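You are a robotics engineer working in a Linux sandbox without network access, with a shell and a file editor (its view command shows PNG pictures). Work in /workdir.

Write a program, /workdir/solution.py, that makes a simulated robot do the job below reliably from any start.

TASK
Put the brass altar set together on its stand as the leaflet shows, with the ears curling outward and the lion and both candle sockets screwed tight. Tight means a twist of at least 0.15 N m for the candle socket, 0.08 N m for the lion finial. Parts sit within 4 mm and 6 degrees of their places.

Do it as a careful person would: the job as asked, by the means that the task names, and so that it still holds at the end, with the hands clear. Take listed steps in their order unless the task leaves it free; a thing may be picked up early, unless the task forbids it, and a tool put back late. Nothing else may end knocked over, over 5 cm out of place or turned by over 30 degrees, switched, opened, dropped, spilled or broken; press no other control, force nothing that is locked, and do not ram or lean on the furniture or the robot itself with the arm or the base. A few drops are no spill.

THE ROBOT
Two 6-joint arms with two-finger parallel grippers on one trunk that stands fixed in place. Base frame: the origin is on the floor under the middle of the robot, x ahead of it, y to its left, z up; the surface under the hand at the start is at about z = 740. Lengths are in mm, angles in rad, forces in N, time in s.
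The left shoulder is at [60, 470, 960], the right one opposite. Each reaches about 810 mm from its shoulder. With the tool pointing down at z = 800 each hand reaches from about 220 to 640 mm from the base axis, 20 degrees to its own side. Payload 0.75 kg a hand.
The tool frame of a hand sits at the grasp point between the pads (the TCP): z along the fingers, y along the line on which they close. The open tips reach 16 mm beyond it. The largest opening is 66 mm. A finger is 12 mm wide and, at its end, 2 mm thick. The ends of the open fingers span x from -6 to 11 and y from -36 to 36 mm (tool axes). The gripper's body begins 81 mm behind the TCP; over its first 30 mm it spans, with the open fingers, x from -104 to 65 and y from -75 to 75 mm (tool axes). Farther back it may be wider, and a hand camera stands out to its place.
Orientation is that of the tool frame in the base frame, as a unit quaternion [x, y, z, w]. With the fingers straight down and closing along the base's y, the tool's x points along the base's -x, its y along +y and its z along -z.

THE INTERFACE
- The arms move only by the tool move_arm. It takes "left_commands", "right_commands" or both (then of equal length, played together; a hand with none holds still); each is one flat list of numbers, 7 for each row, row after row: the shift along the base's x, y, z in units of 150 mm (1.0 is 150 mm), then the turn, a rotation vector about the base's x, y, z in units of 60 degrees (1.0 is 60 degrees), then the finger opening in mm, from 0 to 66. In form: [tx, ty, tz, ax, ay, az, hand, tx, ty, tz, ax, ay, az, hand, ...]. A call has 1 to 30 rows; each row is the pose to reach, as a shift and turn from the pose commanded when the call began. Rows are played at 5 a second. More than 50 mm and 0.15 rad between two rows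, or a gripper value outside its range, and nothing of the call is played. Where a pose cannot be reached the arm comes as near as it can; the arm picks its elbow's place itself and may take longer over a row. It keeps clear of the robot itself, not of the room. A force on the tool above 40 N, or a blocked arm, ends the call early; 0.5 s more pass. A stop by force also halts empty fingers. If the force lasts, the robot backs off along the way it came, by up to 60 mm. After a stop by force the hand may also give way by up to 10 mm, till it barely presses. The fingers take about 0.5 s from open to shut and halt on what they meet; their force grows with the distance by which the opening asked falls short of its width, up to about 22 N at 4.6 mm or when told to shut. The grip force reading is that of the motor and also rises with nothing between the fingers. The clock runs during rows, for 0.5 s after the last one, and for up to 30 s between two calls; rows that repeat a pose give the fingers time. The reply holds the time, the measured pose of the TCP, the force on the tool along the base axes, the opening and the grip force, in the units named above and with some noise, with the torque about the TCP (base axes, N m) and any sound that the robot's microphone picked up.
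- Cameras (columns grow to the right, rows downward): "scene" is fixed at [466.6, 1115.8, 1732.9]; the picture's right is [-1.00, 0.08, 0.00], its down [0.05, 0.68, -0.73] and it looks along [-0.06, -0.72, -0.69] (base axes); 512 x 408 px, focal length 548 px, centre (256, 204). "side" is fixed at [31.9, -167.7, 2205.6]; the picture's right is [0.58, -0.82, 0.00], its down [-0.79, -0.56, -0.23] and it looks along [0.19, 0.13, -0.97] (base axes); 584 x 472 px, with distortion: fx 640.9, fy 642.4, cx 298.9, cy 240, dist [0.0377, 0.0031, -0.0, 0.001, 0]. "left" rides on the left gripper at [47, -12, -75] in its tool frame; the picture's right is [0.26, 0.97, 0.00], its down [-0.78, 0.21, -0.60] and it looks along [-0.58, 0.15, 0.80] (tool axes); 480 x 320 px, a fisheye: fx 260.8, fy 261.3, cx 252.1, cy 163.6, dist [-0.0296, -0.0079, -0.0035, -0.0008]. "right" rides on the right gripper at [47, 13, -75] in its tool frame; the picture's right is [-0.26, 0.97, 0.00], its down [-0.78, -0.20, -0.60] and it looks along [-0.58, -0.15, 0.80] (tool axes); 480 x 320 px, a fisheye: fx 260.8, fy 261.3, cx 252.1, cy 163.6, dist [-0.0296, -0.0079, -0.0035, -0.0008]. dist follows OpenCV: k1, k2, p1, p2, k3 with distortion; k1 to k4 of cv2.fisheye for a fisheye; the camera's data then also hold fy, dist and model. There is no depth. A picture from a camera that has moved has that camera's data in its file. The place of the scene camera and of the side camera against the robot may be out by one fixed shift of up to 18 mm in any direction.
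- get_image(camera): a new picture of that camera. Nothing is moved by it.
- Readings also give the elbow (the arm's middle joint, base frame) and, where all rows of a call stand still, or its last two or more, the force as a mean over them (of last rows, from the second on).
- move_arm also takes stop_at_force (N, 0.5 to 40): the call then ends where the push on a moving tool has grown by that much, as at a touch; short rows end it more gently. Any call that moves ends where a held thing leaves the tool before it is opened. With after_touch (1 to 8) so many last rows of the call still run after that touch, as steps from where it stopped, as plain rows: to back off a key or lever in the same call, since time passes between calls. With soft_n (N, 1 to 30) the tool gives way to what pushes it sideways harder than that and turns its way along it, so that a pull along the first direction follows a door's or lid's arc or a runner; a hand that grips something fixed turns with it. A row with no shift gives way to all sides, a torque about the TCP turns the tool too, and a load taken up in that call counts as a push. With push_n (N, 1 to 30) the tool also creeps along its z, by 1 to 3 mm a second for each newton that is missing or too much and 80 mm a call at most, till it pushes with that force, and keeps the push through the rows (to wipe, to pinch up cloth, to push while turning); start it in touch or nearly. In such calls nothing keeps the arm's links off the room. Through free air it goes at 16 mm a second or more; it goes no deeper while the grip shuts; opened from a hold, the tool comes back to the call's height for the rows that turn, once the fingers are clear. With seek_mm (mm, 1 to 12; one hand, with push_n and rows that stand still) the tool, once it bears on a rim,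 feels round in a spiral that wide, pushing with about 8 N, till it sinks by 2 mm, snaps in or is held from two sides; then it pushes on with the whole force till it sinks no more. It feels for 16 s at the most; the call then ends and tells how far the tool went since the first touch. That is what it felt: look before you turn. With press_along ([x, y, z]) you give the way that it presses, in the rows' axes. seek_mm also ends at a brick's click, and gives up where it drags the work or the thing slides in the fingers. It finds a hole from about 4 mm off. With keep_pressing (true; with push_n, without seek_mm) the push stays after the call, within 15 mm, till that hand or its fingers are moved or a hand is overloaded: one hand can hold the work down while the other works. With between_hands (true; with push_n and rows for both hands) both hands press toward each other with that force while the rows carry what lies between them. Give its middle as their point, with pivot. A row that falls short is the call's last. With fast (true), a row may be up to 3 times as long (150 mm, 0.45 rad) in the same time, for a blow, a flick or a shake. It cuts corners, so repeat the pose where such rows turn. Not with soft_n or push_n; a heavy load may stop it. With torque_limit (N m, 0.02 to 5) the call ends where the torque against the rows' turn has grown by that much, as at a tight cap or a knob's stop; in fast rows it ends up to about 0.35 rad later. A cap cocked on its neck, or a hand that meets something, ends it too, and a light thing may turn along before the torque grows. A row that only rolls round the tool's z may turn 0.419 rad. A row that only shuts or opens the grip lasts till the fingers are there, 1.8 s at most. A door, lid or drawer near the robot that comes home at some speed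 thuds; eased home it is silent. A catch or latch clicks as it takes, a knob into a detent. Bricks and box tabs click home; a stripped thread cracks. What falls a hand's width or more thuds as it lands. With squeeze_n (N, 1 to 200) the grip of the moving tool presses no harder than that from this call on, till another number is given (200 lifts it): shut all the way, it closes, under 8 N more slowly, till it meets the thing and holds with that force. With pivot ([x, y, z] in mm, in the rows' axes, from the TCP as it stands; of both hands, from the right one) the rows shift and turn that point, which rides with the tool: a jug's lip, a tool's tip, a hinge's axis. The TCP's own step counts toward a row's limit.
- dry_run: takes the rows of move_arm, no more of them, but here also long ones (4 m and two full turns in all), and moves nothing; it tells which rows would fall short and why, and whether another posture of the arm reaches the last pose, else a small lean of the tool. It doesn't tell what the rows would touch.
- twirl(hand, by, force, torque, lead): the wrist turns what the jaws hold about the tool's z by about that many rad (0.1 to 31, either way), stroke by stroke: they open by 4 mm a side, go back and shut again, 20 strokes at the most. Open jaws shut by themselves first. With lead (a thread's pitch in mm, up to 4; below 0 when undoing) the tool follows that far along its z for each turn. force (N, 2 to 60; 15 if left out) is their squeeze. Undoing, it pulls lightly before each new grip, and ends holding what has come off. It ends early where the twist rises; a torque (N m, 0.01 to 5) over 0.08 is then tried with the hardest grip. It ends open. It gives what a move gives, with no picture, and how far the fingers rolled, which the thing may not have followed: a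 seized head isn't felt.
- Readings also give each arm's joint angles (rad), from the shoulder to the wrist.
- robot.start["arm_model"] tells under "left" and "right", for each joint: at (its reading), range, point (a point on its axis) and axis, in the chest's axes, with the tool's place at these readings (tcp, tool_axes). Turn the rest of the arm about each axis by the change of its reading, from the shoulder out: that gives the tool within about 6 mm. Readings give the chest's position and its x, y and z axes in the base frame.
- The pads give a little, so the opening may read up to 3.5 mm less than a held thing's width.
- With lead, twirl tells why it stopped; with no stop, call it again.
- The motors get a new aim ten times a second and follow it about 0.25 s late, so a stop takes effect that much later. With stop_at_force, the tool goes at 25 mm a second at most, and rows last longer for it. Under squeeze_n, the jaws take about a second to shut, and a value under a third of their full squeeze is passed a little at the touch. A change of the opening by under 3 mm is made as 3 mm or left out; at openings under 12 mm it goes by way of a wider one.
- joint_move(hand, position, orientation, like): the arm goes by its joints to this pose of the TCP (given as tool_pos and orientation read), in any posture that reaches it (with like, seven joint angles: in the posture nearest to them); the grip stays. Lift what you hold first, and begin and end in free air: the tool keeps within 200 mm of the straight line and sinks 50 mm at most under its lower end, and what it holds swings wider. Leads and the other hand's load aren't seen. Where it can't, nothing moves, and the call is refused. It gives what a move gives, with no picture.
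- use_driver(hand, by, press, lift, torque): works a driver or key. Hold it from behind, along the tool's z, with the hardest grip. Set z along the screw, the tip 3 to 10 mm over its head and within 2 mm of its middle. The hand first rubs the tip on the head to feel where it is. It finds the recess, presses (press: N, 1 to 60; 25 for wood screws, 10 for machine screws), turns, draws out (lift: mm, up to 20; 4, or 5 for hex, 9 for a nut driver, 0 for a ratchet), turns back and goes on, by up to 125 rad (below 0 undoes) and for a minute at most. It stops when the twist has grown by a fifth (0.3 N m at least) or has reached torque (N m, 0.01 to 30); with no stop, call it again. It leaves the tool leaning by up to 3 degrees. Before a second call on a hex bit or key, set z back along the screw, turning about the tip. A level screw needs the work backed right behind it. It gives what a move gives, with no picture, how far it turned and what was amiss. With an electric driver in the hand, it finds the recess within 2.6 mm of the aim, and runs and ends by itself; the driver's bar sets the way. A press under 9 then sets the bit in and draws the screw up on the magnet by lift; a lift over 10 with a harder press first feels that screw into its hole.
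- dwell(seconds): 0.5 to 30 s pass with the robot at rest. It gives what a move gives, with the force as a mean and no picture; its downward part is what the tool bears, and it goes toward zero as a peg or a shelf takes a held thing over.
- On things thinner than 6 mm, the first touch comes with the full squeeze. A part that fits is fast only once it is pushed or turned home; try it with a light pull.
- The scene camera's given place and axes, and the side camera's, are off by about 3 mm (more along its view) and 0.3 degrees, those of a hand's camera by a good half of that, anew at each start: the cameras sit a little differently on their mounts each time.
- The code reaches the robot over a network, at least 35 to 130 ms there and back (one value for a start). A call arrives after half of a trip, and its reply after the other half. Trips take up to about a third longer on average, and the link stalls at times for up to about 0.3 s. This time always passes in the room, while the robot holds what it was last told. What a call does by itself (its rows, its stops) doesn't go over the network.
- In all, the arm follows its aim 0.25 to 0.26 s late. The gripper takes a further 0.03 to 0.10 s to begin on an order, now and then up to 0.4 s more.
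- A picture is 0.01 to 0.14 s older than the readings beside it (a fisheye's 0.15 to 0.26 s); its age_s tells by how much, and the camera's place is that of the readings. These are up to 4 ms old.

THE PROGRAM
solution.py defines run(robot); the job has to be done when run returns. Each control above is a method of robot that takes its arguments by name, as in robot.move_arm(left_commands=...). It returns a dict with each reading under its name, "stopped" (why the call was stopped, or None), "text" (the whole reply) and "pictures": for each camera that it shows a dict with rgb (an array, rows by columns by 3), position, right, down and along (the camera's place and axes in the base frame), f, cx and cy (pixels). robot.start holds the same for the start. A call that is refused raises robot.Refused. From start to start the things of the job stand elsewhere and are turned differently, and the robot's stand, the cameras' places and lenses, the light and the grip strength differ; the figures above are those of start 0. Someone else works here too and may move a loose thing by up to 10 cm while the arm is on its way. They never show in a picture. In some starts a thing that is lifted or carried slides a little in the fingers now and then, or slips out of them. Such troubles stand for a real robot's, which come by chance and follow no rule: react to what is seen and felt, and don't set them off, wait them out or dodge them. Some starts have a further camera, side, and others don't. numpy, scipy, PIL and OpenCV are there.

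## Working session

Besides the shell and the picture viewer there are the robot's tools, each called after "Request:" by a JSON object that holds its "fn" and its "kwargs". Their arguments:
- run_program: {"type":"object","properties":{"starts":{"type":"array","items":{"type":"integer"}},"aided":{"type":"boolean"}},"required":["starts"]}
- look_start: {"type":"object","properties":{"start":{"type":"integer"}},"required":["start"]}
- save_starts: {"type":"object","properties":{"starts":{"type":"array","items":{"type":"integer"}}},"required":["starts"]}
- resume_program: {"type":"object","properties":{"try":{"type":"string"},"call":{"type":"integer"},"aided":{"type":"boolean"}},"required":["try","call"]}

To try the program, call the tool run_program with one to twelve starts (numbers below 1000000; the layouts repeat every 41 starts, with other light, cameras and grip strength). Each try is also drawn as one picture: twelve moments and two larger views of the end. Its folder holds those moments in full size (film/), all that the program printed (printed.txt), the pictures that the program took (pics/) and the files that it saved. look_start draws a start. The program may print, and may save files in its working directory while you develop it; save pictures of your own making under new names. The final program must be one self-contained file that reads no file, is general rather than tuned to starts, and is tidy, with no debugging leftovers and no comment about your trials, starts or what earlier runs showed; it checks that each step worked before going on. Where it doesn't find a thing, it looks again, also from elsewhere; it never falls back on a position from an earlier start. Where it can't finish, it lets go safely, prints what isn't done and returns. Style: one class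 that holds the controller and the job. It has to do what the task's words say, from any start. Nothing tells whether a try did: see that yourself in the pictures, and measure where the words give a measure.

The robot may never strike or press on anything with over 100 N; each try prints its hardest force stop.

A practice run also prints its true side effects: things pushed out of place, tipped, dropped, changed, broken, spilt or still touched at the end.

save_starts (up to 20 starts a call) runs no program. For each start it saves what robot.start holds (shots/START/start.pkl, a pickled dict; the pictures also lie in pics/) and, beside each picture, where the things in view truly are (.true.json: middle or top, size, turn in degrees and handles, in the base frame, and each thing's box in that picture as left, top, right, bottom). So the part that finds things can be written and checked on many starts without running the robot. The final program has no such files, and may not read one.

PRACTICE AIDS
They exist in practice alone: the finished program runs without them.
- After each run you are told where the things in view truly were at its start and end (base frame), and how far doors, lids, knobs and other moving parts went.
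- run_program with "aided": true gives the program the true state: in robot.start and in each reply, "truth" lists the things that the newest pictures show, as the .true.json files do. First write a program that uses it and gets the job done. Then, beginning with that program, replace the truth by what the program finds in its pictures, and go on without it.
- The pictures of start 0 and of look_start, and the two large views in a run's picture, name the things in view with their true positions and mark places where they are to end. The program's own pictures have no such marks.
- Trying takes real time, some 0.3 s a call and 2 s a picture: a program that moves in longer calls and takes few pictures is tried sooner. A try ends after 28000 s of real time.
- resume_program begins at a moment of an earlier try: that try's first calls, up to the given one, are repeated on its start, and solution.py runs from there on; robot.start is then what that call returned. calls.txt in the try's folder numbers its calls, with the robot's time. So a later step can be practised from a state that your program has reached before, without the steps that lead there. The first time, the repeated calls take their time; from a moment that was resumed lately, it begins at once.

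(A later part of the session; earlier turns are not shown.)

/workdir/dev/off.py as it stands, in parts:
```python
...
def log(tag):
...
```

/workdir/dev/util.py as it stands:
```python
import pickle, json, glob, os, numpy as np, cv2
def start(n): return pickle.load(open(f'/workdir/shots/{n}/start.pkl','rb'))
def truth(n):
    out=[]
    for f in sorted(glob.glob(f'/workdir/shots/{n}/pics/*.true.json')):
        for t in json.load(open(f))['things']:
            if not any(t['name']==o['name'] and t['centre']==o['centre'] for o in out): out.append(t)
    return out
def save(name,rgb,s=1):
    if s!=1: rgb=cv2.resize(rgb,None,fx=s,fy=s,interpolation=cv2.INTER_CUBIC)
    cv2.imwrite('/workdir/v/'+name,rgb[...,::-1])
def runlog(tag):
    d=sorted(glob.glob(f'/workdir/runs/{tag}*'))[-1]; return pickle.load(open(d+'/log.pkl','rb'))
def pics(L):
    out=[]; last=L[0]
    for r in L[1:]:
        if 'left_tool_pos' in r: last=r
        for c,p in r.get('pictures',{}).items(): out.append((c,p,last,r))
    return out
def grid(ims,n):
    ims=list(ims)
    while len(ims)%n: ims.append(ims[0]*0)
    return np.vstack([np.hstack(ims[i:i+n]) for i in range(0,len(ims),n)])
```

Request:
{"fn": "run_program", "kwargs": {"starts": [22,23,24,25,26,27,28,29,30,31,32,33], "aided": true}}

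```text
start 22: the program ran to its end; ended at 2217 s after 1065 calls; force stops 0; side effects: none; picture: runs/025_start22/film.png
truly, at the start (base frame, mm): altar stand middle [464.0, 67.0, 755.0], turned -91.0 degrees; candlestick foot middle [661.0, 301.0, 822.0], turned -46.0 degrees; brass baluster middle [580.0, 180.0, 763.0], turned -139.0 degrees; wax catcher middle [329.0, 222.0, 753.0], turned -32.0 degrees; brass sleeve middle [390.0, 467.0, 760.0], turned -111.0 degrees; altar candle middle [356.0, -267.0, 781.0], turned -99.0 degrees; candlestick foot middle [592.0, -332.0, 822.0], turned 71.0 degrees; brass baluster middle [607.0, -118.0, 763.0], turned 46.0 degrees; wax catcher middle [533.0, -445.0, 753.0], turned 86.0 degrees; brass sleeve middle [334.0, 110.0, 760.0], turned 100.0 degrees; altar candle middle [332.0, -425.0, 781.0], turned -99.0 degrees; brass incense burner middle [430.0, 379.0, 791.0], turned -1.0 degrees; burner ear middle [347.0, -326.0, 787.0], turned -99.0 degrees; burner ear middle [339.0, -381.0, 787.0], turned -99.0 degrees; burner lid middle [533.0, -222.0, 761.0], turned 23.0 degrees; candle socket middle [345.0, -34.0, 756.0], turned 79.0 degrees
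truly, at the end (base frame, mm): altar stand middle [464.0, 67.0, 755.0], turned -91.0 degrees; candlestick foot middle [465.0, 206.0, 846.0], turned -84.0 degrees; brass baluster middle [465.0, 205.0, 829.0], turned -164.0 degrees; wax catcher middle [465.0, 205.0, 865.0], turned -74.0 degrees; brass sleeve middle [465.0, 205.0, 898.0], turned -179.0 degrees; altar candle middle [462.0, -71.0, 969.0], turned -45.0 degrees; candlestick foot middle [461.0, -71.0, 846.0], turned -83.0 degrees; brass baluster middle [461.0, -71.0, 829.0], turned -133.0 degrees; wax catcher middle [461.0, -71.0, 865.0], turned -72.0 degrees; brass sleeve middle [461.0, -71.0, 898.0], turned -101.0 degrees; altar candle middle [465.0, 206.0, 969.0], turned -18.0 degrees; brass incense burner middle [463.0, 67.0, 815.0], turned -91.0 degrees; burner ear middle [465.0, 139.0, 865.0], turned 89.0 degrees; burner ear middle [462.0, -4.0, 865.0], turned -91.0 degrees; burner lid middle [463.0, 68.0, 881.0], turned 86.0 degrees; candle socket middle [461.0, -71.0, 934.0], turned -138.0 degrees
The altar set is together.
wall 4587 in calls 4303

start 23: the program ran to its end; ended at 2056 s after 948 calls; force stops 0; side effects: none; picture: runs/025_start23/film.png
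truly, at the start (base frame, mm): altar stand middle [451.0, 10.0, 755.0], turned -90.0 degrees; candlestick foot middle [310.0, 158.0, 822.0], turned -30.0 degrees; brass baluster middle [406.0, 279.0, 763.0], turned -31.0 degrees; wax catcher middle [707.0, 248.0, 753.0], turned -68.0 degrees; brass sleeve middle [356.0, 347.0, 760.0], turned 134.0 degrees; altar candle middle [296.0, -283.0, 781.0], turned -92.0 degrees; candlestick foot middle [429.0, -271.0, 822.0], turned -98.0 degrees; brass baluster middle [551.0, -422.0, 763.0], turned 163.0 degrees; wax catcher middle [400.0, -379.0, 753.0], turned -84.0 degrees; brass sleeve middle [280.0, 9.0, 760.0], turned 58.0 degrees; altar candle middle [291.0, -443.0, 781.0], turned -92.0 degrees; brass incense burner middle [627.0, 90.0, 791.0], turned 21.0 degrees; burner ear middle [294.0, -342.0, 787.0], turned -92.0 degrees; burner ear middle [293.0, -398.0, 787.0], turned -92.0 degrees; burner lid middle [308.0, -120.0, 761.0], turned -124.0 degrees; candle socket middle [301.0, 255.0, 756.0], turned 75.0 degrees
truly, at the end (base frame, mm): altar stand middle [451.0, 10.0, 755.0], turned -90.0 degrees; candlestick foot middle [449.0, 149.0, 846.0], turned 149.0 degrees; brass baluster middle [449.0, 149.0, 829.0], turned 88.0 degrees; wax catcher middle [449.0, 149.0, 865.0], turned 71.0 degrees; brass sleeve middle [449.0, 150.0, 898.0], turned -55.0 degrees; altar candle middle [449.0, 150.0, 969.0], turned -166.0 degrees; candlestick foot middle [451.0, -127.0, 846.0], turned -121.0 degrees; brass baluster middle [451.0, -127.0, 829.0], turned -167.0 degrees; wax catcher middle [451.0, -127.0, 865.0], turned -78.0 degrees; brass sleeve middle [451.0, -127.0, 898.0], turned -17.0 degrees; altar candle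 middle [450.0, -127.0, 969.0], turned 49.0 degrees; brass incense burner middle [451.0, 11.0, 815.0], turned -91.0 degrees; burner ear middle [452.0, 82.0, 865.0], turned 89.0 degrees; burner ear middle [450.0, -61.0, 865.0], turned -91.0 degrees; burner lid middle [451.0, 12.0, 881.0], turned -94.0 degrees; candle socket middle [449.0, 149.0, 934.0], turned -116.0 degrees
The altar set is together.
wall 4009 in calls 3751

start 24: the program ran to its end; ended at 1814 s after 839 calls; force stops 0; side effects: none; picture: runs/025_start24/film.png
truly, at the start (base frame, mm): altar stand middle [414.0, 99.0, 755.0], turned -90.0 degrees; candlestick foot middle [289.0, 407.0, 822.0], turned -87.0 degrees; brass baluster middle [468.0, 440.0, 763.0], turned 80.0 degrees; wax catcher middle [235.0, 292.0, 753.0], turned -73.0 degrees; brass sleeve middle [355.0, 553.0, 760.0], turned 6.0 degrees; altar candle middle [235.0, -95.0, 781.0], turned -87.0 degrees; candlestick foot middle [557.0, 29.0, 822.0], turned -111.0 degrees; brass baluster middle [550.0, -112.0, 763.0], turned -23.0 degrees; wax catcher middle [574.0, -359.0, 753.0], turned -40.0 degrees; brass sleeve middle [270.0, 20.0, 760.0], turned -130.0 degrees; altar candle middle [242.0, -254.0, 781.0], turned -87.0 degrees; brass incense burner middle [611.0, 306.0, 791.0], turned -92.0 degrees; burner ear middle [237.0, -154.0, 787.0], turned -87.0 degrees; burner ear middle [240.0, -210.0, 787.0], turned -87.0 degrees; burner lid middle [379.0, -246.0, 761.0], turned 23.0 degrees; candle socket middle [279.0, -33.0, 756.0], turned 171.0 degrees
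truly, at the end (base frame, mm): altar stand middle [414.0, 99.0, 755.0], turned -90.0 degrees; candlestick foot middle [414.0, 237.0, 846.0], turned 159.0 degrees; brass baluster middle [414.0, 237.0, 829.0], turned 47.0 degrees; wax catcher middle [414.0, 237.0, 865.0], turned -106.0 degrees; brass sleeve middle [413.0, 237.0, 898.0], turned -125.0 degrees; altar candle middle [414.0, 237.0, 969.0], turned -31.0 degrees; candlestick foot middle [413.0, -39.0, 846.0], turned -79.0 degrees; brass baluster middle [413.0, -39.0, 829.0], turned -16.0 degrees; wax catcher middle [413.0, -38.0, 865.0], turned -34.0 degrees; brass sleeve middle [413.0, -39.0, 898.0], turned 174.0 degrees; altar candle middle [413.0, -38.0, 969.0], turned -135.0 degrees; brass incense burner middle [414.0, 99.0, 815.0], turned -92.0 degrees; burner ear middle [417.0, 171.0, 865.0], turned 88.0 degrees; burner ear middle [412.0, 28.0, 865.0], turned -92.0 degrees; burner lid middle [414.0, 100.0, 881.0], turned -94.0 degrees; candle socket middle [414.0, 237.0, 934.0], turned 135.0 degrees
Setback: the burner is no longer where it was.
The altar set is together.
wall 3771 in calls 3504

start 25: the program ran to its end; ended at 1874 s after 898 calls; force stops 0; side effects: none; picture: runs/025_start25/film.png
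truly, at the start (base frame, mm): altar stand middle [366.0, 151.0, 755.0], turned -91.0 degrees; candlestick foot middle [564.0, 572.0, 822.0], turned -177.0 degrees; brass baluster middle [332.0, 448.0, 763.0], turned -19.0 degrees; wax catcher middle [241.0, 373.0, 753.0], turned 83.0 degrees; brass sleeve middle [266.0, 526.0, 760.0], turned -88.0 degrees; altar candle middle [220.0, -30.0, 781.0], turned -90.0 degrees; candlestick foot middle [450.0, -186.0, 822.0], turned -169.0 degrees; brass baluster middle [468.0, -85.0, 763.0], turned 79.0 degrees; wax catcher middle [252.0, -367.0, 753.0], turned 40.0 degrees; brass sleeve middle [441.0, -301.0, 760.0], turned 57.0 degrees; altar candle middle [221.0, -190.0, 781.0], turned -90.0 degrees; brass incense burner middle [638.0, 223.0, 791.0], turned 5.0 degrees; burner ear middle [221.0, -89.0, 787.0], turned -90.0 degrees; burner ear middle [221.0, -145.0, 787.0], turned -90.0 degrees; burner lid middle [318.0, -147.0, 761.0], turned 117.0 degrees; candle socket middle [302.0, 591.0, 756.0], turned 121.0 degrees
truly, at the end (base frame, mm): altar stand middle [366.0, 151.0, 755.0], turned -91.0 degrees; candlestick foot middle [369.0, 290.0, 846.0], turned 22.0 degrees; brass baluster middle [369.0, 290.0, 829.0], turned -129.0 degrees; wax catcher middle [369.0, 289.0, 865.0], turned -4.0 degrees; brass sleeve middle [369.0, 290.0, 898.0], turned 109.0 degrees; altar candle middle [370.0, 289.0, 969.0], turned -104.0 degrees; candlestick foot middle [364.0, 13.0, 846.0], turned 149.0 degrees; brass baluster middle [365.0, 13.0, 829.0], turned 4.0 degrees; wax catcher middle [364.0, 13.0, 865.0], turned -121.0 degrees; brass sleeve middle [365.0, 13.0, 898.0], turned -2.0 degrees; altar candle middle [364.0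, 13.0, 969.0], turned 45.0 degrees; brass incense burner middle [366.0, 150.0, 815.0], turned -93.0 degrees; burner ear middle [363.0, 79.0, 865.0], turned -93.0 degrees; burner ear middle [370.0, 222.0, 865.0], turned 87.0 degrees; burner lid middle [366.0, 150.0, 881.0], turned 85.0 degrees; candle socket middle [369.0, 290.0, 934.0], turned -67.0 degrees
The altar set is together.
wall 3982 in calls 3730

start 26: the program ran to its end; ended at 1874 s after 899 calls; force stops 0; side effects: none; picture: runs/025_start26/film.png
truly, at the start (base frame, mm): altar stand middle [409.0, 154.0, 755.0], turned 93.0 degrees; candlestick foot middle [258.0, 41.0, 822.0], turned 27.0 degrees; brass baluster middle [434.0, 558.0, 763.0], turned 93.0 degrees; wax catcher middle [560.0, 257.0, 753.0], turned 177.0 degrees; brass sleeve middle [380.0, 551.0, 760.0], turned 179.0 degrees; altar candle middle [281.0, -180.0, 781.0], turned -98.0 degrees; candlestick foot middle [538.0, -120.0, 822.0], turned 15.0 degrees; brass baluster middle [452.0, -414.0, 763.0], turned -110.0 degrees; wax catcher middle [542.0, -284.0, 753.0], turned -168.0 degrees; brass sleeve middle [437.0, -98.0, 760.0], turned 96.0 degrees; altar candle middle [259.0, -339.0, 781.0], turned -98.0 degrees; brass incense burner middle [256.0, 446.0, 791.0], turned 58.0 degrees; burner ear middle [273.0, -239.0, 787.0], turned -98.0 degrees; burner ear middle [265.0, -294.0, 787.0], turned -98.0 degrees; burner lid middle [408.0, -210.0, 761.0], turned -80.0 degrees; candle socket middle [229.0, 281.0, 756.0], turned 153.0 degrees
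truly, at the end (base frame, mm): altar stand middle [410.0, 154.0, 755.0], turned 93.0 degrees; candlestick foot middle [403.0, 293.0, 846.0], turned 59.0 degrees; brass baluster middle [403.0, 292.0, 829.0], turned -97.0 degrees; wax catcher middle [403.0, 292.0, 865.0], turned 146.0 degrees; brass sleeve middle [403.0, 292.0, 898.0], turned 101.0 degrees; altar candle middle [404.0, 293.0, 969.0], turned -58.0 degrees; candlestick foot middle [417.0, 16.0, 846.0], turned -13.0 degrees; brass baluster middle [417.0, 15.0, 829.0], turned 156.0 degrees; wax catcher middle [417.0, 15.0, 865.0], turned 150.0 degrees; brass sleeve middle [417.0, 15.0, 898.0], turned 39.0 degrees; altar candle middle [417.0, 16.0, 969.0], turned 63.0 degrees; brass incense burner middle [410.0, 153.0, 815.0], turned -88.0 degrees; burner ear middle [407.0, 225.0, 865.0], turned 92.0 degrees; burner ear middle [413.0, 82.0, 865.0], turned -88.0 degrees; burner lid middle [410.0, 153.0, 881.0], turned -90.0 degrees; candle socket middle [403.0, 293.0, 934.0], turned 114.0 degrees
The altar set is together.
wall 3876 in calls 3587

start 27: the program ran to its end; ended at 2130 s after 1044 calls; force stops 0; side effects: none; picture: runs/025_start27/film.png
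truly, at the start (base frame, mm): altar stand middle [465.0, 50.0, 755.0], turned -90.0 degrees; candlestick foot middle [604.0, 216.0, 822.0], turned 121.0 degrees; brass baluster middle [325.0, 316.0, 763.0], turned 79.0 degrees; wax catcher middle [491.0, 374.0, 753.0], turned -154.0 degrees; brass sleeve middle [280.0, 148.0, 760.0], turned -141.0 degrees; altar candle middle [322.0, -193.0, 781.0], turned -100.0 degrees; candlestick foot middle [600.0, -115.0, 822.0], turned 164.0 degrees; brass baluster middle [498.0, -398.0, 763.0], turned 40.0 degrees; wax catcher middle [369.0, -473.0, 753.0], turned -20.0 degrees; brass sleeve middle [294.0, 71.0, 760.0], turned 171.0 degrees; altar candle middle [294.0, -351.0, 781.0], turned -100.0 degrees; brass incense burner middle [671.0, 359.0, 791.0], turned 115.0 degrees; burner ear middle [311.0, -251.0, 787.0], turned -100.0 degrees; burner ear middle [302.0, -306.0, 787.0], turned -100.0 degrees; burner lid middle [542.0, -242.0, 761.0], turned -150.0 degrees; candle socket middle [563.0, 118.0, 756.0], turned 82.0 degrees
truly, at the end (base frame, mm): altar stand middle [465.0, 50.0, 755.0], turned -90.0 degrees; candlestick foot middle [465.0, 189.0, 846.0], turned 30.0 degrees; brass baluster middle [465.0, 188.0, 829.0], turned -156.0 degrees; wax catcher middle [466.0, 189.0, 865.0], turned 64.0 degrees; brass sleeve middle [466.0, 189.0, 898.0], turned 141.0 degrees; altar candle middle [465.0, 189.0, 970.0], turned -60.0 degrees; candlestick foot middle [464.0, -86.0, 846.0], turned 145.0 degrees; brass baluster middle [465.0, -86.0, 829.0], turned -13.0 degrees; wax catcher middle [465.0, -86.0, 865.0], turned -59.0 degrees; brass sleeve middle [464.0, -86.0, 898.0], turned 107.0 degrees; altar candle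 middle [465.0, -86.0, 969.0], turned -134.0 degrees; brass incense burner middle [465.0, 50.0, 815.0], turned 89.0 degrees; burner ear middle [467.0, 121.0, 865.0], turned 89.0 degrees; burner ear middle [463.0, -22.0, 865.0], turned -91.0 degrees; burner lid middle [465.0, 51.0, 881.0], turned -94.0 degrees; candle socket middle [465.0, 189.0, 934.0], turned 76.0 degrees
Setback: the socket is no longer where it was.
The altar set is together.
wall 4392 in calls 4103

start 28: the program ran to its end; ended at 1970 s after 931 calls; force stops 0; side effects: none; picture: runs/025_start28/film.png
truly, at the start (base frame, mm): altar stand middle [512.0, 188.0, 755.0], turned -91.0 degrees; candlestick foot middle [646.0, 260.0, 822.0], turned 68.0 degrees; brass baluster middle [410.0, 465.0, 763.0], turned -117.0 degrees; wax catcher middle [385.0, 596.0, 753.0], turned -73.0 degrees; brass sleeve middle [312.0, 302.0, 760.0], turned 90.0 degrees; altar candle middle [398.0, -87.0, 781.0], turned -101.0 degrees; candlestick foot middle [632.0, 17.0, 822.0], turned 79.0 degrees; brass baluster middle [636.0, -97.0, 763.0], turned 154.0 degrees; wax catcher middle [626.0, -249.0, 753.0], turned 96.0 degrees; brass sleeve middle [370.0, -10.0, 760.0], turned 70.0 degrees; altar candle middle [369.0, -244.0, 781.0], turned -101.0 degrees; brass incense burner middle [653.0, 496.0, 791.0], turned -135.0 degrees; burner ear middle [387.0, -145.0, 787.0], turned -101.0 degrees; burner ear middle [377.0, -200.0, 787.0], turned -101.0 degrees; burner lid middle [540.0, -113.0, 761.0], turned -12.0 degrees; candle socket middle [412.0, 107.0, 756.0], turned 35.0 degrees
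truly, at the end (base frame, mm): altar stand middle [512.0, 188.0, 755.0], turned -91.0 degrees; candlestick foot middle [514.0, 328.0, 846.0], turned -35.0 degrees; brass baluster middle [514.0, 327.0, 829.0], turned -154.0 degrees; wax catcher middle [513.0, 327.0, 865.0], turned 123.0 degrees; brass sleeve middle [514.0, 327.0, 898.0], turned 10.0 degrees; altar candle middle [514.0, 328.0, 969.0], turned -59.0 degrees; candlestick foot middle [508.0, 49.0, 846.0], turned 89.0 degrees; brass baluster middle [509.0, 49.0, 829.0], turned 121.0 degrees; wax catcher middle [509.0, 49.0, 865.0], turned 47.0 degrees; brass sleeve middle [508.0, 49.0, 898.0], turned 35.0 degrees; altar candle middle [508.0, 49.0, 969.0], turned 0.0 degrees; brass incense burner middle [512.0, 187.0, 815.0], turned 88.0 degrees; burner ear middle [510.0, 116.0, 865.0], turned -92.0 degrees; burner ear middle [515.0, 259.0, 865.0], turned 88.0 degrees; burner lid middle [513.0, 186.0, 881.0], turned -94.0 degrees; candle socket middle [514.0, 328.0, 934.0], turned 113.0 degrees
Setback: the lid is no longer where it was.
The altar set is together.
wall 4017 in calls 3737

start 29: the program ran to its end; ended at 1957 s after 887 calls; force stops 0; side effects: none; picture: runs/025_start29/film.png
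truly, at the start (base frame, mm): altar stand middle [418.0, 141.0, 755.0], turned -89.0 degrees; candlestick foot middle [546.0, 217.0, 822.0], turned 149.0 degrees; brass baluster middle [307.0, 262.0, 763.0], turned 110.0 degrees; wax catcher middle [258.0, 356.0, 753.0], turned -4.0 degrees; brass sleeve middle [446.0, 433.0, 760.0], turned -84.0 degrees; altar candle middle [259.0, -118.0, 781.0], turned -94.0 degrees; candlestick foot middle [418.0, -115.0, 822.0], turned 35.0 degrees; brass baluster middle [570.0, -166.0, 763.0], turned 98.0 degrees; wax catcher middle [504.0, -325.0, 753.0], turned 147.0 degrees; brass sleeve middle [573.0, 105.0, 760.0], turned 25.0 degrees; altar candle middle [246.0, -277.0, 781.0], turned -94.0 degrees; brass incense burner middle [395.0, 542.0, 791.0], turned 99.0 degrees; burner ear middle [254.0, -177.0, 787.0], turned -94.0 degrees; burner ear middle [250.0, -233.0, 787.0], turned -94.0 degrees; burner lid middle [242.0, 74.0, 761.0], turned -116.0 degrees; candle socket middle [303.0, 465.0, 756.0], turned 94.0 degrees
truly, at the end (base frame, mm): altar stand middle [418.0, 141.0, 755.0], turned -89.0 degrees; candlestick foot middle [418.0, 279.0, 846.0], turned 77.0 degrees; brass baluster middle [418.0, 279.0, 829.0], turned 39.0 degrees; wax catcher middle [418.0, 279.0, 865.0], turned -43.0 degrees; brass sleeve middle [418.0, 280.0, 898.0], turned 162.0 degrees; altar candle middle [419.0, 280.0, 969.0], turned -59.0 degrees; candlestick foot middle [420.0, 2.0, 846.0], turned -1.0 degrees; brass baluster middle [420.0, 2.0, 829.0], turned 50.0 degrees; wax catcher middle [421.0, 1.0, 865.0], turned 157.0 degrees; brass sleeve middle [420.0, 2.0, 898.0], turned -42.0 degrees; altar candle middle [420.0,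 1.0, 969.0], turned 44.0 degrees; brass incense burner middle [418.0, 141.0, 815.0], turned -91.0 degrees; burner ear middle [419.0, 212.0, 865.0], turned 89.0 degrees; burner ear middle [418.0, 69.0, 865.0], turned -91.0 degrees; burner lid middle [418.0, 140.0, 881.0], turned -94.0 degrees; candle socket middle [418.0, 279.0, 934.0], turned -31.0 degrees
Setback: the fingers missed the baluster.
Setback: the baluster is no longer where it was.
The altar set is together.
wall 3914 in calls 3626

start 30: the program ran to its end; ended at 2264 s after 1139 calls; force stops 0; side effects: none; picture: runs/025_start30/film.png
truly, at the start (base frame, mm): altar stand middle [515.0, 100.0, 755.0], turned -90.0 degrees; candlestick foot middle [367.0, 372.0, 822.0], turned 81.0 degrees; brass baluster middle [475.0, 425.0, 763.0], turned -2.0 degrees; wax catcher middle [364.0, 103.0, 753.0], turned -132.0 degrees; brass sleeve middle [344.0, 203.0, 760.0], turned 167.0 degrees; altar candle middle [334.0, -178.0, 781.0], turned -86.0 degrees; candlestick foot middle [616.0, -157.0, 822.0], turned -144.0 degrees; brass baluster middle [546.0, -253.0, 763.0], turned -103.0 degrees; wax catcher middle [544.0, -398.0, 753.0], turned 164.0 degrees; brass sleeve middle [641.0, 197.0, 760.0], turned 130.0 degrees; altar candle middle [345.0, -338.0, 781.0], turned -86.0 degrees; brass incense burner middle [639.0, 343.0, 791.0], turned 78.0 degrees; burner ear middle [338.0, -237.0, 787.0], turned -86.0 degrees; burner ear middle [341.0, -293.0, 787.0], turned -86.0 degrees; burner lid middle [506.0, -164.0, 761.0], turned -96.0 degrees; candle socket middle [421.0, 8.0, 756.0], turned 77.0 degrees
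truly, at the end (base frame, mm): altar stand middle [515.0, 100.0, 755.0], turned -90.0 degrees; candlestick foot middle [515.0, 239.0, 846.0], turned 154.0 degrees; brass baluster middle [514.0, 240.0, 829.0], turned 163.0 degrees; wax catcher middle [514.0, 239.0, 865.0], turned 20.0 degrees; brass sleeve middle [514.0, 239.0, 898.0], turned -71.0 degrees; altar candle middle [514.0, 239.0, 969.0], turned -15.0 degrees; candlestick foot middle [515.0, -40.0, 846.0], turned -148.0 degrees; brass baluster middle [516.0, -40.0, 829.0], turned -60.0 degrees; wax catcher middle [515.0, -40.0, 865.0], turned -135.0 degrees; brass sleeve middle [515.0, -40.0, 898.0], turned 140.0 degrees; altar candle middle [515.0, -40.0, 969.0], turned 46.0 degrees; brass incense burner middle [515.0, 100.0, 815.0], turned 89.0 degrees; burner ear middle [517.0, 172.0, 865.0], turned 89.0 degrees; burner ear middle [513.0, 29.0, 865.0], turned -91.0 degrees; burner lid middle [515.0, 101.0, 881.0], turned -94.0 degrees; candle socket middle [515.0, -40.0, 934.0], turned 66.0 degrees
Setback: the fingers missed the lion.
Setback: the lion is no longer where it was.
The altar set is together.
wall 4649 in calls 4345

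start 31: the program ran to its end; ended at 2094 s after 1001 calls; force stops 0; side effects: none; picture: runs/025_start31/film.png
truly, at the start (base frame, mm): altar stand middle [488.0, 31.0, 755.0], turned -91.0 degrees; candlestick foot middle [678.0, 88.0, 822.0], turned 130.0 degrees; brass baluster middle [353.0, 275.0, 763.0], turned 44.0 degrees; wax catcher middle [460.0, 439.0, 753.0], turned -159.0 degrees; brass sleeve middle [372.0, 149.0, 760.0], turned -26.0 degrees; altar candle middle [324.0, -270.0, 781.0], turned -89.0 degrees; candlestick foot middle [594.0, -263.0, 822.0], turned -166.0 degrees; brass baluster middle [491.0, -344.0, 763.0], turned -13.0 degrees; wax catcher middle [529.0, -443.0, 753.0], turned 172.0 degrees; brass sleeve middle [348.0, 214.0, 760.0], turned 14.0 degrees; altar candle middle [328.0, -430.0, 781.0], turned -89.0 degrees; brass incense burner middle [606.0, 404.0, 791.0], turned 58.0 degrees; burner ear middle [326.0, -329.0, 787.0], turned -89.0 degrees; burner ear middle [327.0, -385.0, 787.0], turned -89.0 degrees; burner lid middle [463.0, -232.0, 761.0], turned -48.0 degrees; candle socket middle [536.0, 275.0, 756.0], turned -12.0 degrees
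truly, at the end (base frame, mm): altar stand middle [488.0, 31.0, 755.0], turned -91.0 degrees; candlestick foot middle [489.0, 170.0, 846.0], turned 24.0 degrees; brass baluster middle [488.0, 170.0, 829.0], turned 12.0 degrees; wax catcher middle [488.0, 170.0, 865.0], turned 96.0 degrees; brass sleeve middle [484.0, -106.0, 898.0], turned -61.0 degrees; altar candle middle [490.0, 170.0, 969.0], turned 162.0 degrees; candlestick foot middle [485.0, -106.0, 846.0], turned -143.0 degrees; brass baluster middle [484.0, -106.0, 829.0], turned -51.0 degrees; wax catcher middle [485.0, -106.0, 865.0], turned 154.0 degrees; brass sleeve middle [488.0, 170.0, 898.0], turned -7.0 degrees; altar candle middle [485.0, -105.0, 969.0], turned -106.0 degrees; brass incense burner middle [488.0, 32.0, 815.0], turned -91.0 degrees; burner ear middle [490.0, 104.0, 865.0], turned 89.0 degrees; burner ear middle [486.0, -39.0, 865.0], turned -91.0 degrees; burner lid middle [487.0, 33.0, 881.0], turned 86.0 degrees; candle socket middle [489.0, 170.0, 934.0], turned -69.0 degrees
Setback: the fingers missed the baluster.
Setback: the baluster is no longer where it was.
Setback: the baluster slipped out of the fingers.
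Setback: the catcher slipped out of the fingers.
The altar set is together.
wall 4277 in calls 4008

start 32: the program ran to its end; ended at 1863 s after 844 calls; force stops 0; side effects: none; picture: runs/025_start32/film.png
truly, at the start (base frame, mm): altar stand middle [398.0, 116.0, 755.0], turned -94.0 degrees; candlestick foot middle [324.0, 472.0, 822.0], turned -23.0 degrees; brass baluster middle [404.0, 359.0, 763.0], turned -107.0 degrees; wax catcher middle [250.0, 229.0, 753.0], turned -79.0 degrees; brass sleeve middle [557.0, 216.0, 760.0], turned 115.0 degrees; altar candle middle [227.0, -173.0, 781.0], turned -91.0 degrees; candlestick foot middle [503.0, -183.0, 822.0], turned -18.0 degrees; brass baluster middle [556.0, -315.0, 763.0], turned -94.0 degrees; wax catcher middle [454.0, -372.0, 753.0], turned 87.0 degrees; brass sleeve middle [257.0, -77.0, 760.0], turned -169.0 degrees; altar candle middle [225.0, -333.0, 781.0], turned -91.0 degrees; brass incense burner middle [620.0, 506.0, 791.0], turned 180.0 degrees; burner ear middle [226.0, -232.0, 787.0], turned -91.0 degrees; burner ear middle [226.0, -288.0, 787.0], turned -91.0 degrees; burner lid middle [527.0, 136.0, 761.0], turned -73.0 degrees; candle socket middle [264.0, 342.0, 756.0], turned 1.0 degrees
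truly, at the end (base frame, mm): altar stand middle [398.0, 117.0, 755.0], turned -94.0 degrees; candlestick foot middle [408.0, 255.0, 846.0], turned -140.0 degrees; brass baluster middle [409.0, 254.0, 829.0], turned -113.0 degrees; wax catcher middle [409.0, 255.0, 865.0], turned -49.0 degrees; brass sleeve middle [409.0, 255.0, 898.0], turned 59.0 degrees; altar candle middle [409.0, 254.0, 969.0], turned -21.0 degrees; candlestick foot middle [389.0, -23.0, 846.0], turned -17.0 degrees; brass baluster middle [389.0, -23.0, 829.0], turned -105.0 degrees; wax catcher middle [389.0, -23.0, 865.0], turned 142.0 degrees; brass sleeve middle [389.0, -23.0, 898.0], turned 97.0 degrees; altar candle middle [389.0, -23.0, 969.0], turned 178.0 degrees; brass incense burner middle [398.0, 117.0, 815.0], turned 85.0 degrees; burner ear middle [405.0, 188.0, 865.0], turned 85.0 degrees; burner ear middle [391.0, 46.0, 865.0], turned -95.0 degrees; burner lid middle [398.0, 117.0, 881.0], turned 82.0 degrees; candle socket middle [408.0, 255.0, 934.0], turned -114.0 degrees
Setback: the lid is no longer where it was.
The altar set is together.
wall 3902 in calls 3625

start 33: the program ran to its end; ended at 2084 s after 1019 calls; force stops 0; side effects: none; picture: runs/025_start33/film.png
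truly, at the start (base frame, mm): altar stand middle [461.0, 44.0, 755.0], turned -93.0 degrees; candlestick foot middle [277.0, 222.0, 822.0], turned 0.0 degrees; brass baluster middle [269.0, 322.0, 763.0], turned 47.0 degrees; wax catcher middle [622.0, 160.0, 753.0], turned 74.0 degrees; brass sleeve middle [320.0, 145.0, 760.0], turned 94.0 degrees; altar candle middle [286.0, -256.0, 781.0], turned -90.0 degrees; candlestick foot middle [544.0, -282.0, 822.0], turned 93.0 degrees; brass baluster middle [625.0, -317.0, 763.0], turned -173.0 degrees; wax catcher middle [473.0, -470.0, 753.0], turned -58.0 degrees; brass sleeve middle [433.0, 270.0, 760.0], turned 77.0 degrees; altar candle middle [285.0, -416.0, 781.0], turned -90.0 degrees; brass incense burner middle [653.0, 403.0, 791.0], turned 156.0 degrees; burner ear middle [286.0, -315.0, 787.0], turned -90.0 degrees; burner ear middle [286.0, -371.0, 787.0], turned -90.0 degrees; burner lid middle [454.0, -312.0, 761.0], turned 96.0 degrees; candle socket middle [442.0, 326.0, 756.0], turned 109.0 degrees
truly, at the end (base frame, mm): altar stand middle [461.0, 44.0, 755.0], turned -93.0 degrees; candlestick foot middle [469.0, 182.0, 846.0], turned -123.0 degrees; brass baluster middle [469.0, 182.0, 829.0], turned 12.0 degrees; wax catcher middle [470.0, 182.0, 865.0], turned -41.0 degrees; brass sleeve middle [456.0, -93.0, 898.0], turned 25.0 degrees; altar candle middle [468.0, 182.0, 969.0], turned 146.0 degrees; candlestick foot middle [455.0, -93.0, 846.0], turned 66.0 degrees; brass baluster middle [456.0, -93.0, 829.0], turned -48.0 degrees; wax catcher middle [456.0, -93.0, 865.0], turned -107.0 degrees; brass sleeve middle [469.0, 182.0, 898.0], turned 26.0 degrees; altar candle middle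 [456.0, -93.0, 969.0], turned -167.0 degrees; brass incense burner middle [462.0, 43.0, 815.0], turned 87.0 degrees; burner ear middle [466.0, 114.0, 865.0], turned 87.0 degrees; burner ear middle [457.0, -28.0, 865.0], turned -93.0 degrees; burner lid middle [462.0, 43.0, 881.0], turned 86.0 degrees; candle socket middle [469.0, 182.0, 934.0], turned -46.0 degrees
The altar set is together.
wall 4326 in calls 4082
```

```bash
cd /workdir; ls runs/025_start22 | head -20; for n in 22 23 24 25 26 27 28 29 30 31 32 33; do echo "-- $n"; grep -hE "tight|SETBACK|REPOSE|travel spare|stopped:.*(force|block)" runs/025_start$n/said.txt | cut -c1-150; done
```

```text
calls.txt
film
film.png
log.pkl
pics
printed.txt
said.txt
solution.py
state_1014.z
state_1033.z
state_1065.z
state_131.z
state_157.z
state_183.z
state_211.z
state_220.z
state_231.z
state_239.z
state_254.z
state_285.z
-- 22
[491] tight total 2226 off [-0.65  0.64  0.16] yaw 91
[818] tight total 1499 off [ 1.24 -0.16  0.43] yaw 29
[978] tight total 1762 off [ 0.93 -0.13  0.65] yaw 0
-- 23
[67] travel spare -6.5
[144] travel spare -3.3
[431] tight total 2234 off [ 0.14  0.06 -0.3 ] yaw 92
[766] tight total 1666 off [-0.06 -0.18  0.39] yaw 1
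[870] tight total 1528 off [0.72 0.01 0.67] yaw 91
-- 24
[41] SETBACK the burner is no longer where it was
[314] tight total 2202 off [0.47 0.19 0.13] yaw 90
[652] tight total 1509 off [ 1.09 -0.1   0.58] yaw 30
[775] tight total 1581 off [ 0.9  -0.54  0.43] yaw 45
-- 25
[297] tight total 2211 off [ 0.01 -0.31  0.04] yaw 86
[671] tight total 1641 off [0.82 0.4  0.45] yaw -61
[825] tight total 1559 off [-0.42  0.63  0.49] yaw 89
-- 26
[372] tight total 2207 off [ 0.46 -0.22 -0.02] yaw 92
[689] tight total 1479 off [ 1.26 -0.12  0.17] yaw 3
[821] tight total 1497 off [0.7  0.92 0.63] yaw 63
-- 27
[482] tight total 2233 off [ 0.05  0.18 -0.64] yaw 90
[701] SETBACK the socket is no longer where it was
[836] tight total 1549 off [-0.09  0.6   0.33] yaw 60
[978] tight total 1473 off [ 0.31 -0.51  0.84] yaw 0
-- 28
[142] SETBACK the lid is no longer where it was
[347] tight total 2202 off [ 0.21 -0.14  0.46] yaw 89
[703] tight total 1566 off [0.85 0.08 0.42] yaw 179
[866] tight total 1555 off [ 0.84 -1.08 -0.02] yaw -32
-- 29
[327] tight total 2204 off [ 0.74 -0.34  0.06] yaw 88
[414] SETBACK the fingers missed the baluster
[419] SETBACK the baluster is no longer where it was
[672] tight total 1549 off [ 1.17 -0.24  0.66] yaw -29
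[807] tight total 1520 off [0.21 0.63 0.51] yaw -75
-- 30
[66] SETBACK the fingers missed the lion
[70] SETBACK the lion is no longer where it was
[552] tight total 2221 off [ 0.37  0.18 -0.75] yaw 88
[920] tight total 1727 off [0.05 0.76 0.17] yaw 30
[1072] tight total 1444 off [0.55 0.51 0.73] yaw 15
-- 31
[449] tight total 2252 off [ 0.14  0.08 -0.7 ] yaw 88
[532] SETBACK the fingers missed the baluster
[536] SETBACK the baluster is no longer where it was
[550] SETBACK the baluster slipped out of the fingers
[617] SETBACK the catcher slipped out of the fingers
[821] tight total 1535 off [ 1.09 -0.17  1.49] yaw -31
[933] tight total 1556 off [ 0.68 -0.37  0.37] yaw 15
-- 32
[89] travel spare -7.7
[142] travel spare -4.3
[151] travel spare -7.9
[161] SETBACK the lid is no longer where it was
[326] tight total 2207 off [ 0.5   0.03 -0.01] yaw 86
[642] tight total 1507 off [-0.05  0.38  0.09] yaw -49
[778] tight total 1553 off [0.37 0.93 0.01] yaw 161
-- 33
[430] tight total 2254 off [ 0.75 -0.    0.16] yaw 91
[796] tight total 1609 off [ 0.1  -0.03  0.24] yaw -18
[946] tight total 1606 off [0.61 0.33 0.96] yaw 27
```

View /workdir/runs/025_start31/film.png

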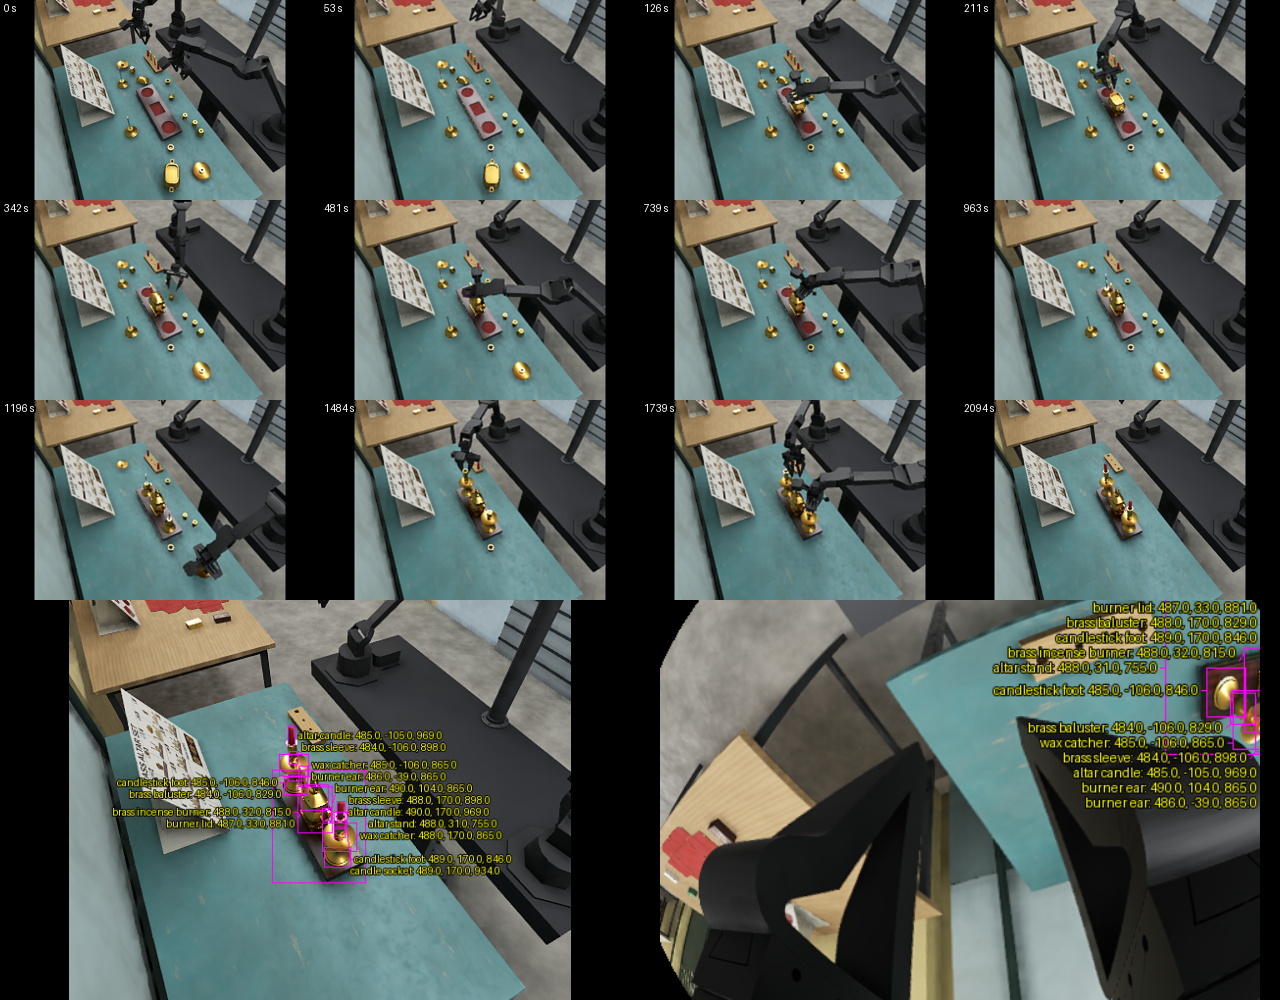

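```bash
cd /workdir/dev; export OMP_NUM_THREADS=1; cat thr.py; cat thr2.py; python thr2.py 025_start22 025_start24 2>&1 | cut -c1-220 | tail -50
```

```text
from off import *
tag=sys.argv[1]
calls,seen=log(tag)
said={}
for l in open(folder(tag)+'/said.txt'):
    m=re.match(r'\[(\d+)\] turned (\S+) twist (\S+) F (\S+) gap (\S+) z (\S+)',l)
    if m: said[int(m[1])]=[float(x) for x in m.groups()[1:]]
rows=[]
for n in sorted(said):
    tr=calls[n][2].get('truth') or []
    so=[t for t in tr if t['name']=='candle socket']; 
    r=calls[n][2]; h='left' if 'left_commands' in calls[n][1] else 'right'
    for s in so:
        if length(np.array(s['centre'][:2])-r[h+'_tool_pos'][:2])<45 and r[h+'_tool_pos'][2]>925:
            f=[t for t in tr if t['name']=='candlestick foot' and length(np.array(t['centre'][:2])-s['centre'][:2])<10]
            if f: rows.append((n,s['yaw'],f[0]['yaw'],*said[n][:3],s['centre'][2]))
out=[]
for n,a,b,t,w,F,z in rows[:int(sys.argv[2])]: out.append(f'{t:.0f}:rel{wrap(a-b,360):.0f} ft{b:.0f} {w:.2f}/{F:.0f}')
print(' | '.join(out))
from off import *
for tag in sys.argv[1:]:
    calls,seen=log(tag)
    strokes=[]; kind=None
    for l in open(folder(tag)+'/said.txt'):
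        if l.startswith('=='): kind=l.split()[-1]
        if ' screw ' in l: strokes.append(('new',kind,l.split('screw')[1].strip())); strokes.append([])
        if '] stroke ' in l: strokes.append([])
        m=re.match(r'\[(\d+)\] turned (\S+) twist (\S+) F (\S+) gap (\S+) z (\S+)',l)
        if m: strokes[-1].append([float(x) for x in m.groups()])
    out=''
    for s in strokes:
        if isinstance(s,tuple): print(out) if out else 0; out=f'{tag[4:]} {s[1]} {s[2]}:'; cnt=0; continue
        if not s: continue
        s=np.array(s); n=int(s[-1,0]); r=calls[n][2]; h='left' if 'left_commands' in calls[n][1] else 'right'
        tr=r.get('truth') or []; rel=''
        for so in [t for t in tr if t['name']=='candle socket' and length(np.array(t['centre'][:2])-r[h+'_tool_pos'][:2])<45 and r[h+'_tool_pos'][2]>925]:
            f=[t for t in tr if t['name']=='candlestick foot' and length(np.array(t['centre'][:2])-so['centre'][:2])<10]
            if f: rel=f'r{wrap(so["yaw"]-f[0]["yaw"],360):.0f}'
        best=np.convolve(s[:,2],np.ones(3)/3,'valid').max() if len(s)>2 else s[:,2].mean()
        if best>0.09 or cnt: 
            cnt+=1
            if cnt<9: out+=f' [{s[-1,1]:.0f}° {best:.2f} F{s[:,3].max():.0f} dz{s[-1,5]-s[0,5]:.0f} {rel}]'
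    print(out)
start22 lion left pitch 15.0 span 150: [110° 0.21 F10 dz-1 ] [26° 0.22 F10 dz-0 ]
start22 socket left pitch 0.0 span 325: [166° 0.23 F15 dz-0 ] [34° 0.24 F12 dz-2 ]
start22 socket right pitch 25.0 span 150: [96° 0.24 F18 dz-4 r-54] [150° 0.15 F13 dz-4 r-54] [6° 0.26 F11 dz-0 r-55]
start24 lion left pitch 0.0 span 325: [219° 0.15 F9 dz-0 ] [2° 0.49 F8 dz0 ]
start24 socket right pitch 25.0 span 150: [150° 0.10 F6 dz-0 ] [142° 0.26 F7 dz-0 ] [6° 0.33 F9 dz-0 ]
start24 socket left pitch 0.0 span 325: [201° 0.23 F14 dz-2 r-22] [56° 0.20 F15 dz-4 r-22] [24° 0.18 F11 dz-4 r-23]
```

```bash
cd /workdir/dev; export OMP_NUM_THREADS=1; for n in 22 24 28; do echo "-- $n"; python thr.py 025_start$n 200 | cut -c1-2600; done; python - <<'E'
from off import *
calls,_=log('025_start24'); print([t for t in calls[700][2]['truth'] if t['name']=='candle socket'])
E
```

```text
-- 22
150:rel-169 ft101 -0.02/3 | 150:rel49 ft98 -0.03/3 | 149:rel-93 ft98 0.02/2 | 149:rel125 ft97 0.02/3 | 149:rel-19 ft97 0.00/4 | 149:rel-162 ft96 -0.10/2 | 150:rel52 ft96 -0.07/1 | 150:rel-91 ft95 -0.11/-1 | 150:rel126 ft94 -0.03/3 | 150:rel-17 ft94 -0.09/0 | 3:rel-18 ft97 -0.01/9 | 6:rel-21 ft97 0.06/9 | 9:rel-22 ft95 0.05/10 | 12:rel-23 ft93 0.10/10 | 15:rel-25 ft93 0.09/12 | 18:rel-28 ft93 0.12/12 | 20:rel-30 ft93 0.16/13 | 23:rel-33 ft93 0.09/13 | 26:rel-36 ft93 0.13/14 | 29:rel-39 ft93 0.10/13 | 32:rel-40 ft92 0.06/14 | 34:rel-42 ft91 0.07/14 | 37:rel-43 ft90 0.10/14 | 40:rel-43 ft87 0.07/14 | 43:rel-43 ft85 0.12/13 | 46:rel-45 ft84 0.08/13 | 49:rel-46 ft82 0.09/14 | 53:rel-47 ft80 -0.04/15 | 56:rel-47 ft78 0.01/12 | 59:rel-50 ft78 0.09/13 | 62:rel-51 ft77 0.09/12 | 65:rel-52 ft76 0.18/13 | 68:rel-52 ft73 0.12/11 | 71:rel-53 ft71 0.06/11 | 75:rel-52 ft67 0.03/12 | 78:rel-52 ft64 -0.12/16 | 86:rel-52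 ft56 -0.23/2 | 89:rel-52 ft54 0.06/17 | 91:rel-54 ft54 0.20/17 | 94:rel-54 ft52 0.28/17 | 96:rel-54 ft50 0.24/18 | 3:rel-54 ft53 0.08/4 | 7:rel-54 ft53 0.13/11 | 10:rel-54 ft53 0.24/11 | 13:rel-54 ft52 0.08/12 | 16:rel-54 ft50 0.03/12 | 19:rel-54 ft47 0.01/13 | 23:rel-54 ft44 0.04/13 | 150:rel-54 ft-81 0.16/12 | 3:rel-55 ft-81 0.24/8 | 6:rel-55 ft-83 0.27/11
-- 24
180:rel171 ft-133 -0.01/3 | 325:rel27 ft-133 -0.01/4 | 180:rel-151 ft-134 0.01/5 | 325:rel67 ft-135 0.01/5 | 180:rel-105 ft-135 0.02/3 | 325:rel110 ft-135 -0.03/7 | 180:rel-65 ft-136 0.01/4 | 325:rel151 ft-136 -0.06/4 | 162:rel-7 ft-138 -0.28/1 | 164:rel-8 ft-140 0.06/3 | 167:rel-7 ft-143 0.07/3 | 170:rel-8 ft-145 0.16/4 | 172:rel-8 ft-147 0.09/8 | 175:rel-10 ft-148 0.20/8 | 178:rel-10 ft-150 0.14/10 | 181:rel-12 ft-151 0.10/7 | 183:rel-14 ft-151 0.14/10 | 185:rel-16 ft-151 0.15/13 | 188:rel-16 ft-153 0.18/11 | 190:rel-18 ft-153 0.17/10 | 192:rel-20 ft-153 0.21/10 | 194:rel-20 ft-155 0.18/13 | 197:rel-20 ft-158 0.18/11 | 199:rel-21 ft-159 0.23/11 | 201:rel-22 ft-160 0.28/14 | 3:rel-22 ft-163 0.04/4 | 7:rel-23 ft-165 0.04/8 | 10:rel-22 ft-167 0.08/2 | 13:rel-23 ft-168 0.10/3 | 17:rel-23 ft-168 0.01/4 | 20:rel-23 ft-168 0.03/3 | 24:rel-22 ft-169 -0.04/4 | 41:rel-23 ft179 -0.24/2 | 43:rel-22 ft176 0.10/9 | 46:rel-22 ft174 0.14/8 | 48:rel-23 ft172 0.14/11 | 51:rel-23 ft170 0.15/13 | 54:rel-23 ft168 0.20/14 | 56:rel-22 ft165 0.25/15 | 3:rel-23 ft164 0.07/4 | 6:rel-22 ft163 0.08/5 | 9:rel-23 ft163 -0.04/6 | 13:rel-23 ft163 0.03/7 | 16:rel-23 ft163 0.08/8 | 19:rel-23 ft163 0.16/8 | 21:rel-23 ft161 0.10/11 | 24:rel-23 ft159 0.28/10
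-- 28
180:rel-16 ft52 0.02/8 | 324:rel-160 ft52 -0.00/6 | 180:rel20 ft52 -0.03/4 | 324:rel-123 ft51 -0.01/6 | 180:rel59 ft50 0.05/7 | 324:rel-86 ft50 -0.01/7 | 58:rel-144 ft50 -0.21/1 | 61:rel-146 ft50 0.02/8 | 63:rel-149 ft50 -0.00/5 | 66:rel-152 ft50 -0.02/7 | 245:rel31 ft49 -0.00/9 | 324:rel-47 ft48 -0.04/9 | 156:rel156 ft49 -0.28/0 | 158:rel157 ft46 0.09/4 | 160:rel157 ft44 0.07/8 | 162:rel157 ft42 0.10/5 | 165:rel157 ft40 0.11/6 | 167:rel157 ft38 0.18/10 | 169:rel156 ft36 0.14/8 | 171:rel156 ft34 0.17/9 | 173:rel155 ft33 0.21/13 | 175:rel155 ft31 0.20/10 | 177:rel155 ft29 0.09/11 | 179:rel155 ft27 0.19/11 | 181:rel156 ft25 0.17/10 | 182:rel155 ft24 0.19/13 | 184:rel153 ft24 0.26/15 | 187:rel152 ft23 0.29/14 | 3:rel152 ft23 -0.01/6 | 6:rel153 ft20 0.08/5 | 10:rel152 ft18 0.10/9 | 13:rel152 ft14 0.12/6 | 16:rel152 ft11 0.17/8 | 19:rel152 ft9 0.15/10 | 23:rel151 ft6 0.11/7 | 26:rel151 ft3 0.12/13 | 29:rel151 ft0 0.10/13 | 33:rel151 ft-3 0.16/10 | 36:rel152 ft-7 0.14/10 | 39:rel152 ft-10 0.17/12 | 43:rel151 ft-13 0.18/11 | 46:rel151 ft-16 0.17/11 | 49:rel151 ft-19 0.25/12 | 52:rel151 ft-22 0.20/12 | 3:rel150 ft-24 0.10/4 | 6:rel151 ft-26 0.09/5 | 10:rel151 ft-26 -0.07/10 | 13:rel151 ft-26 0.02/7 | 16:rel151 ft-28 0.11/10 | 19:rel150 ft-29 0.08/8 | 22:rel150 ft-30 0.10/10 | 25:rel150 ft-33 0.16/14 | 28:rel150 ft-35 0.20/14 | 31:rel148 ft-35 0.26/13
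[{'name': 'candle socket', 'centre': [414.0, 236.0, 936.0], 'size': [31.0, 29.0, 32.0], 'yaw': -68.0, 'tilt': 0, 'foot_top_z': [920.0, 952.0]}]
```

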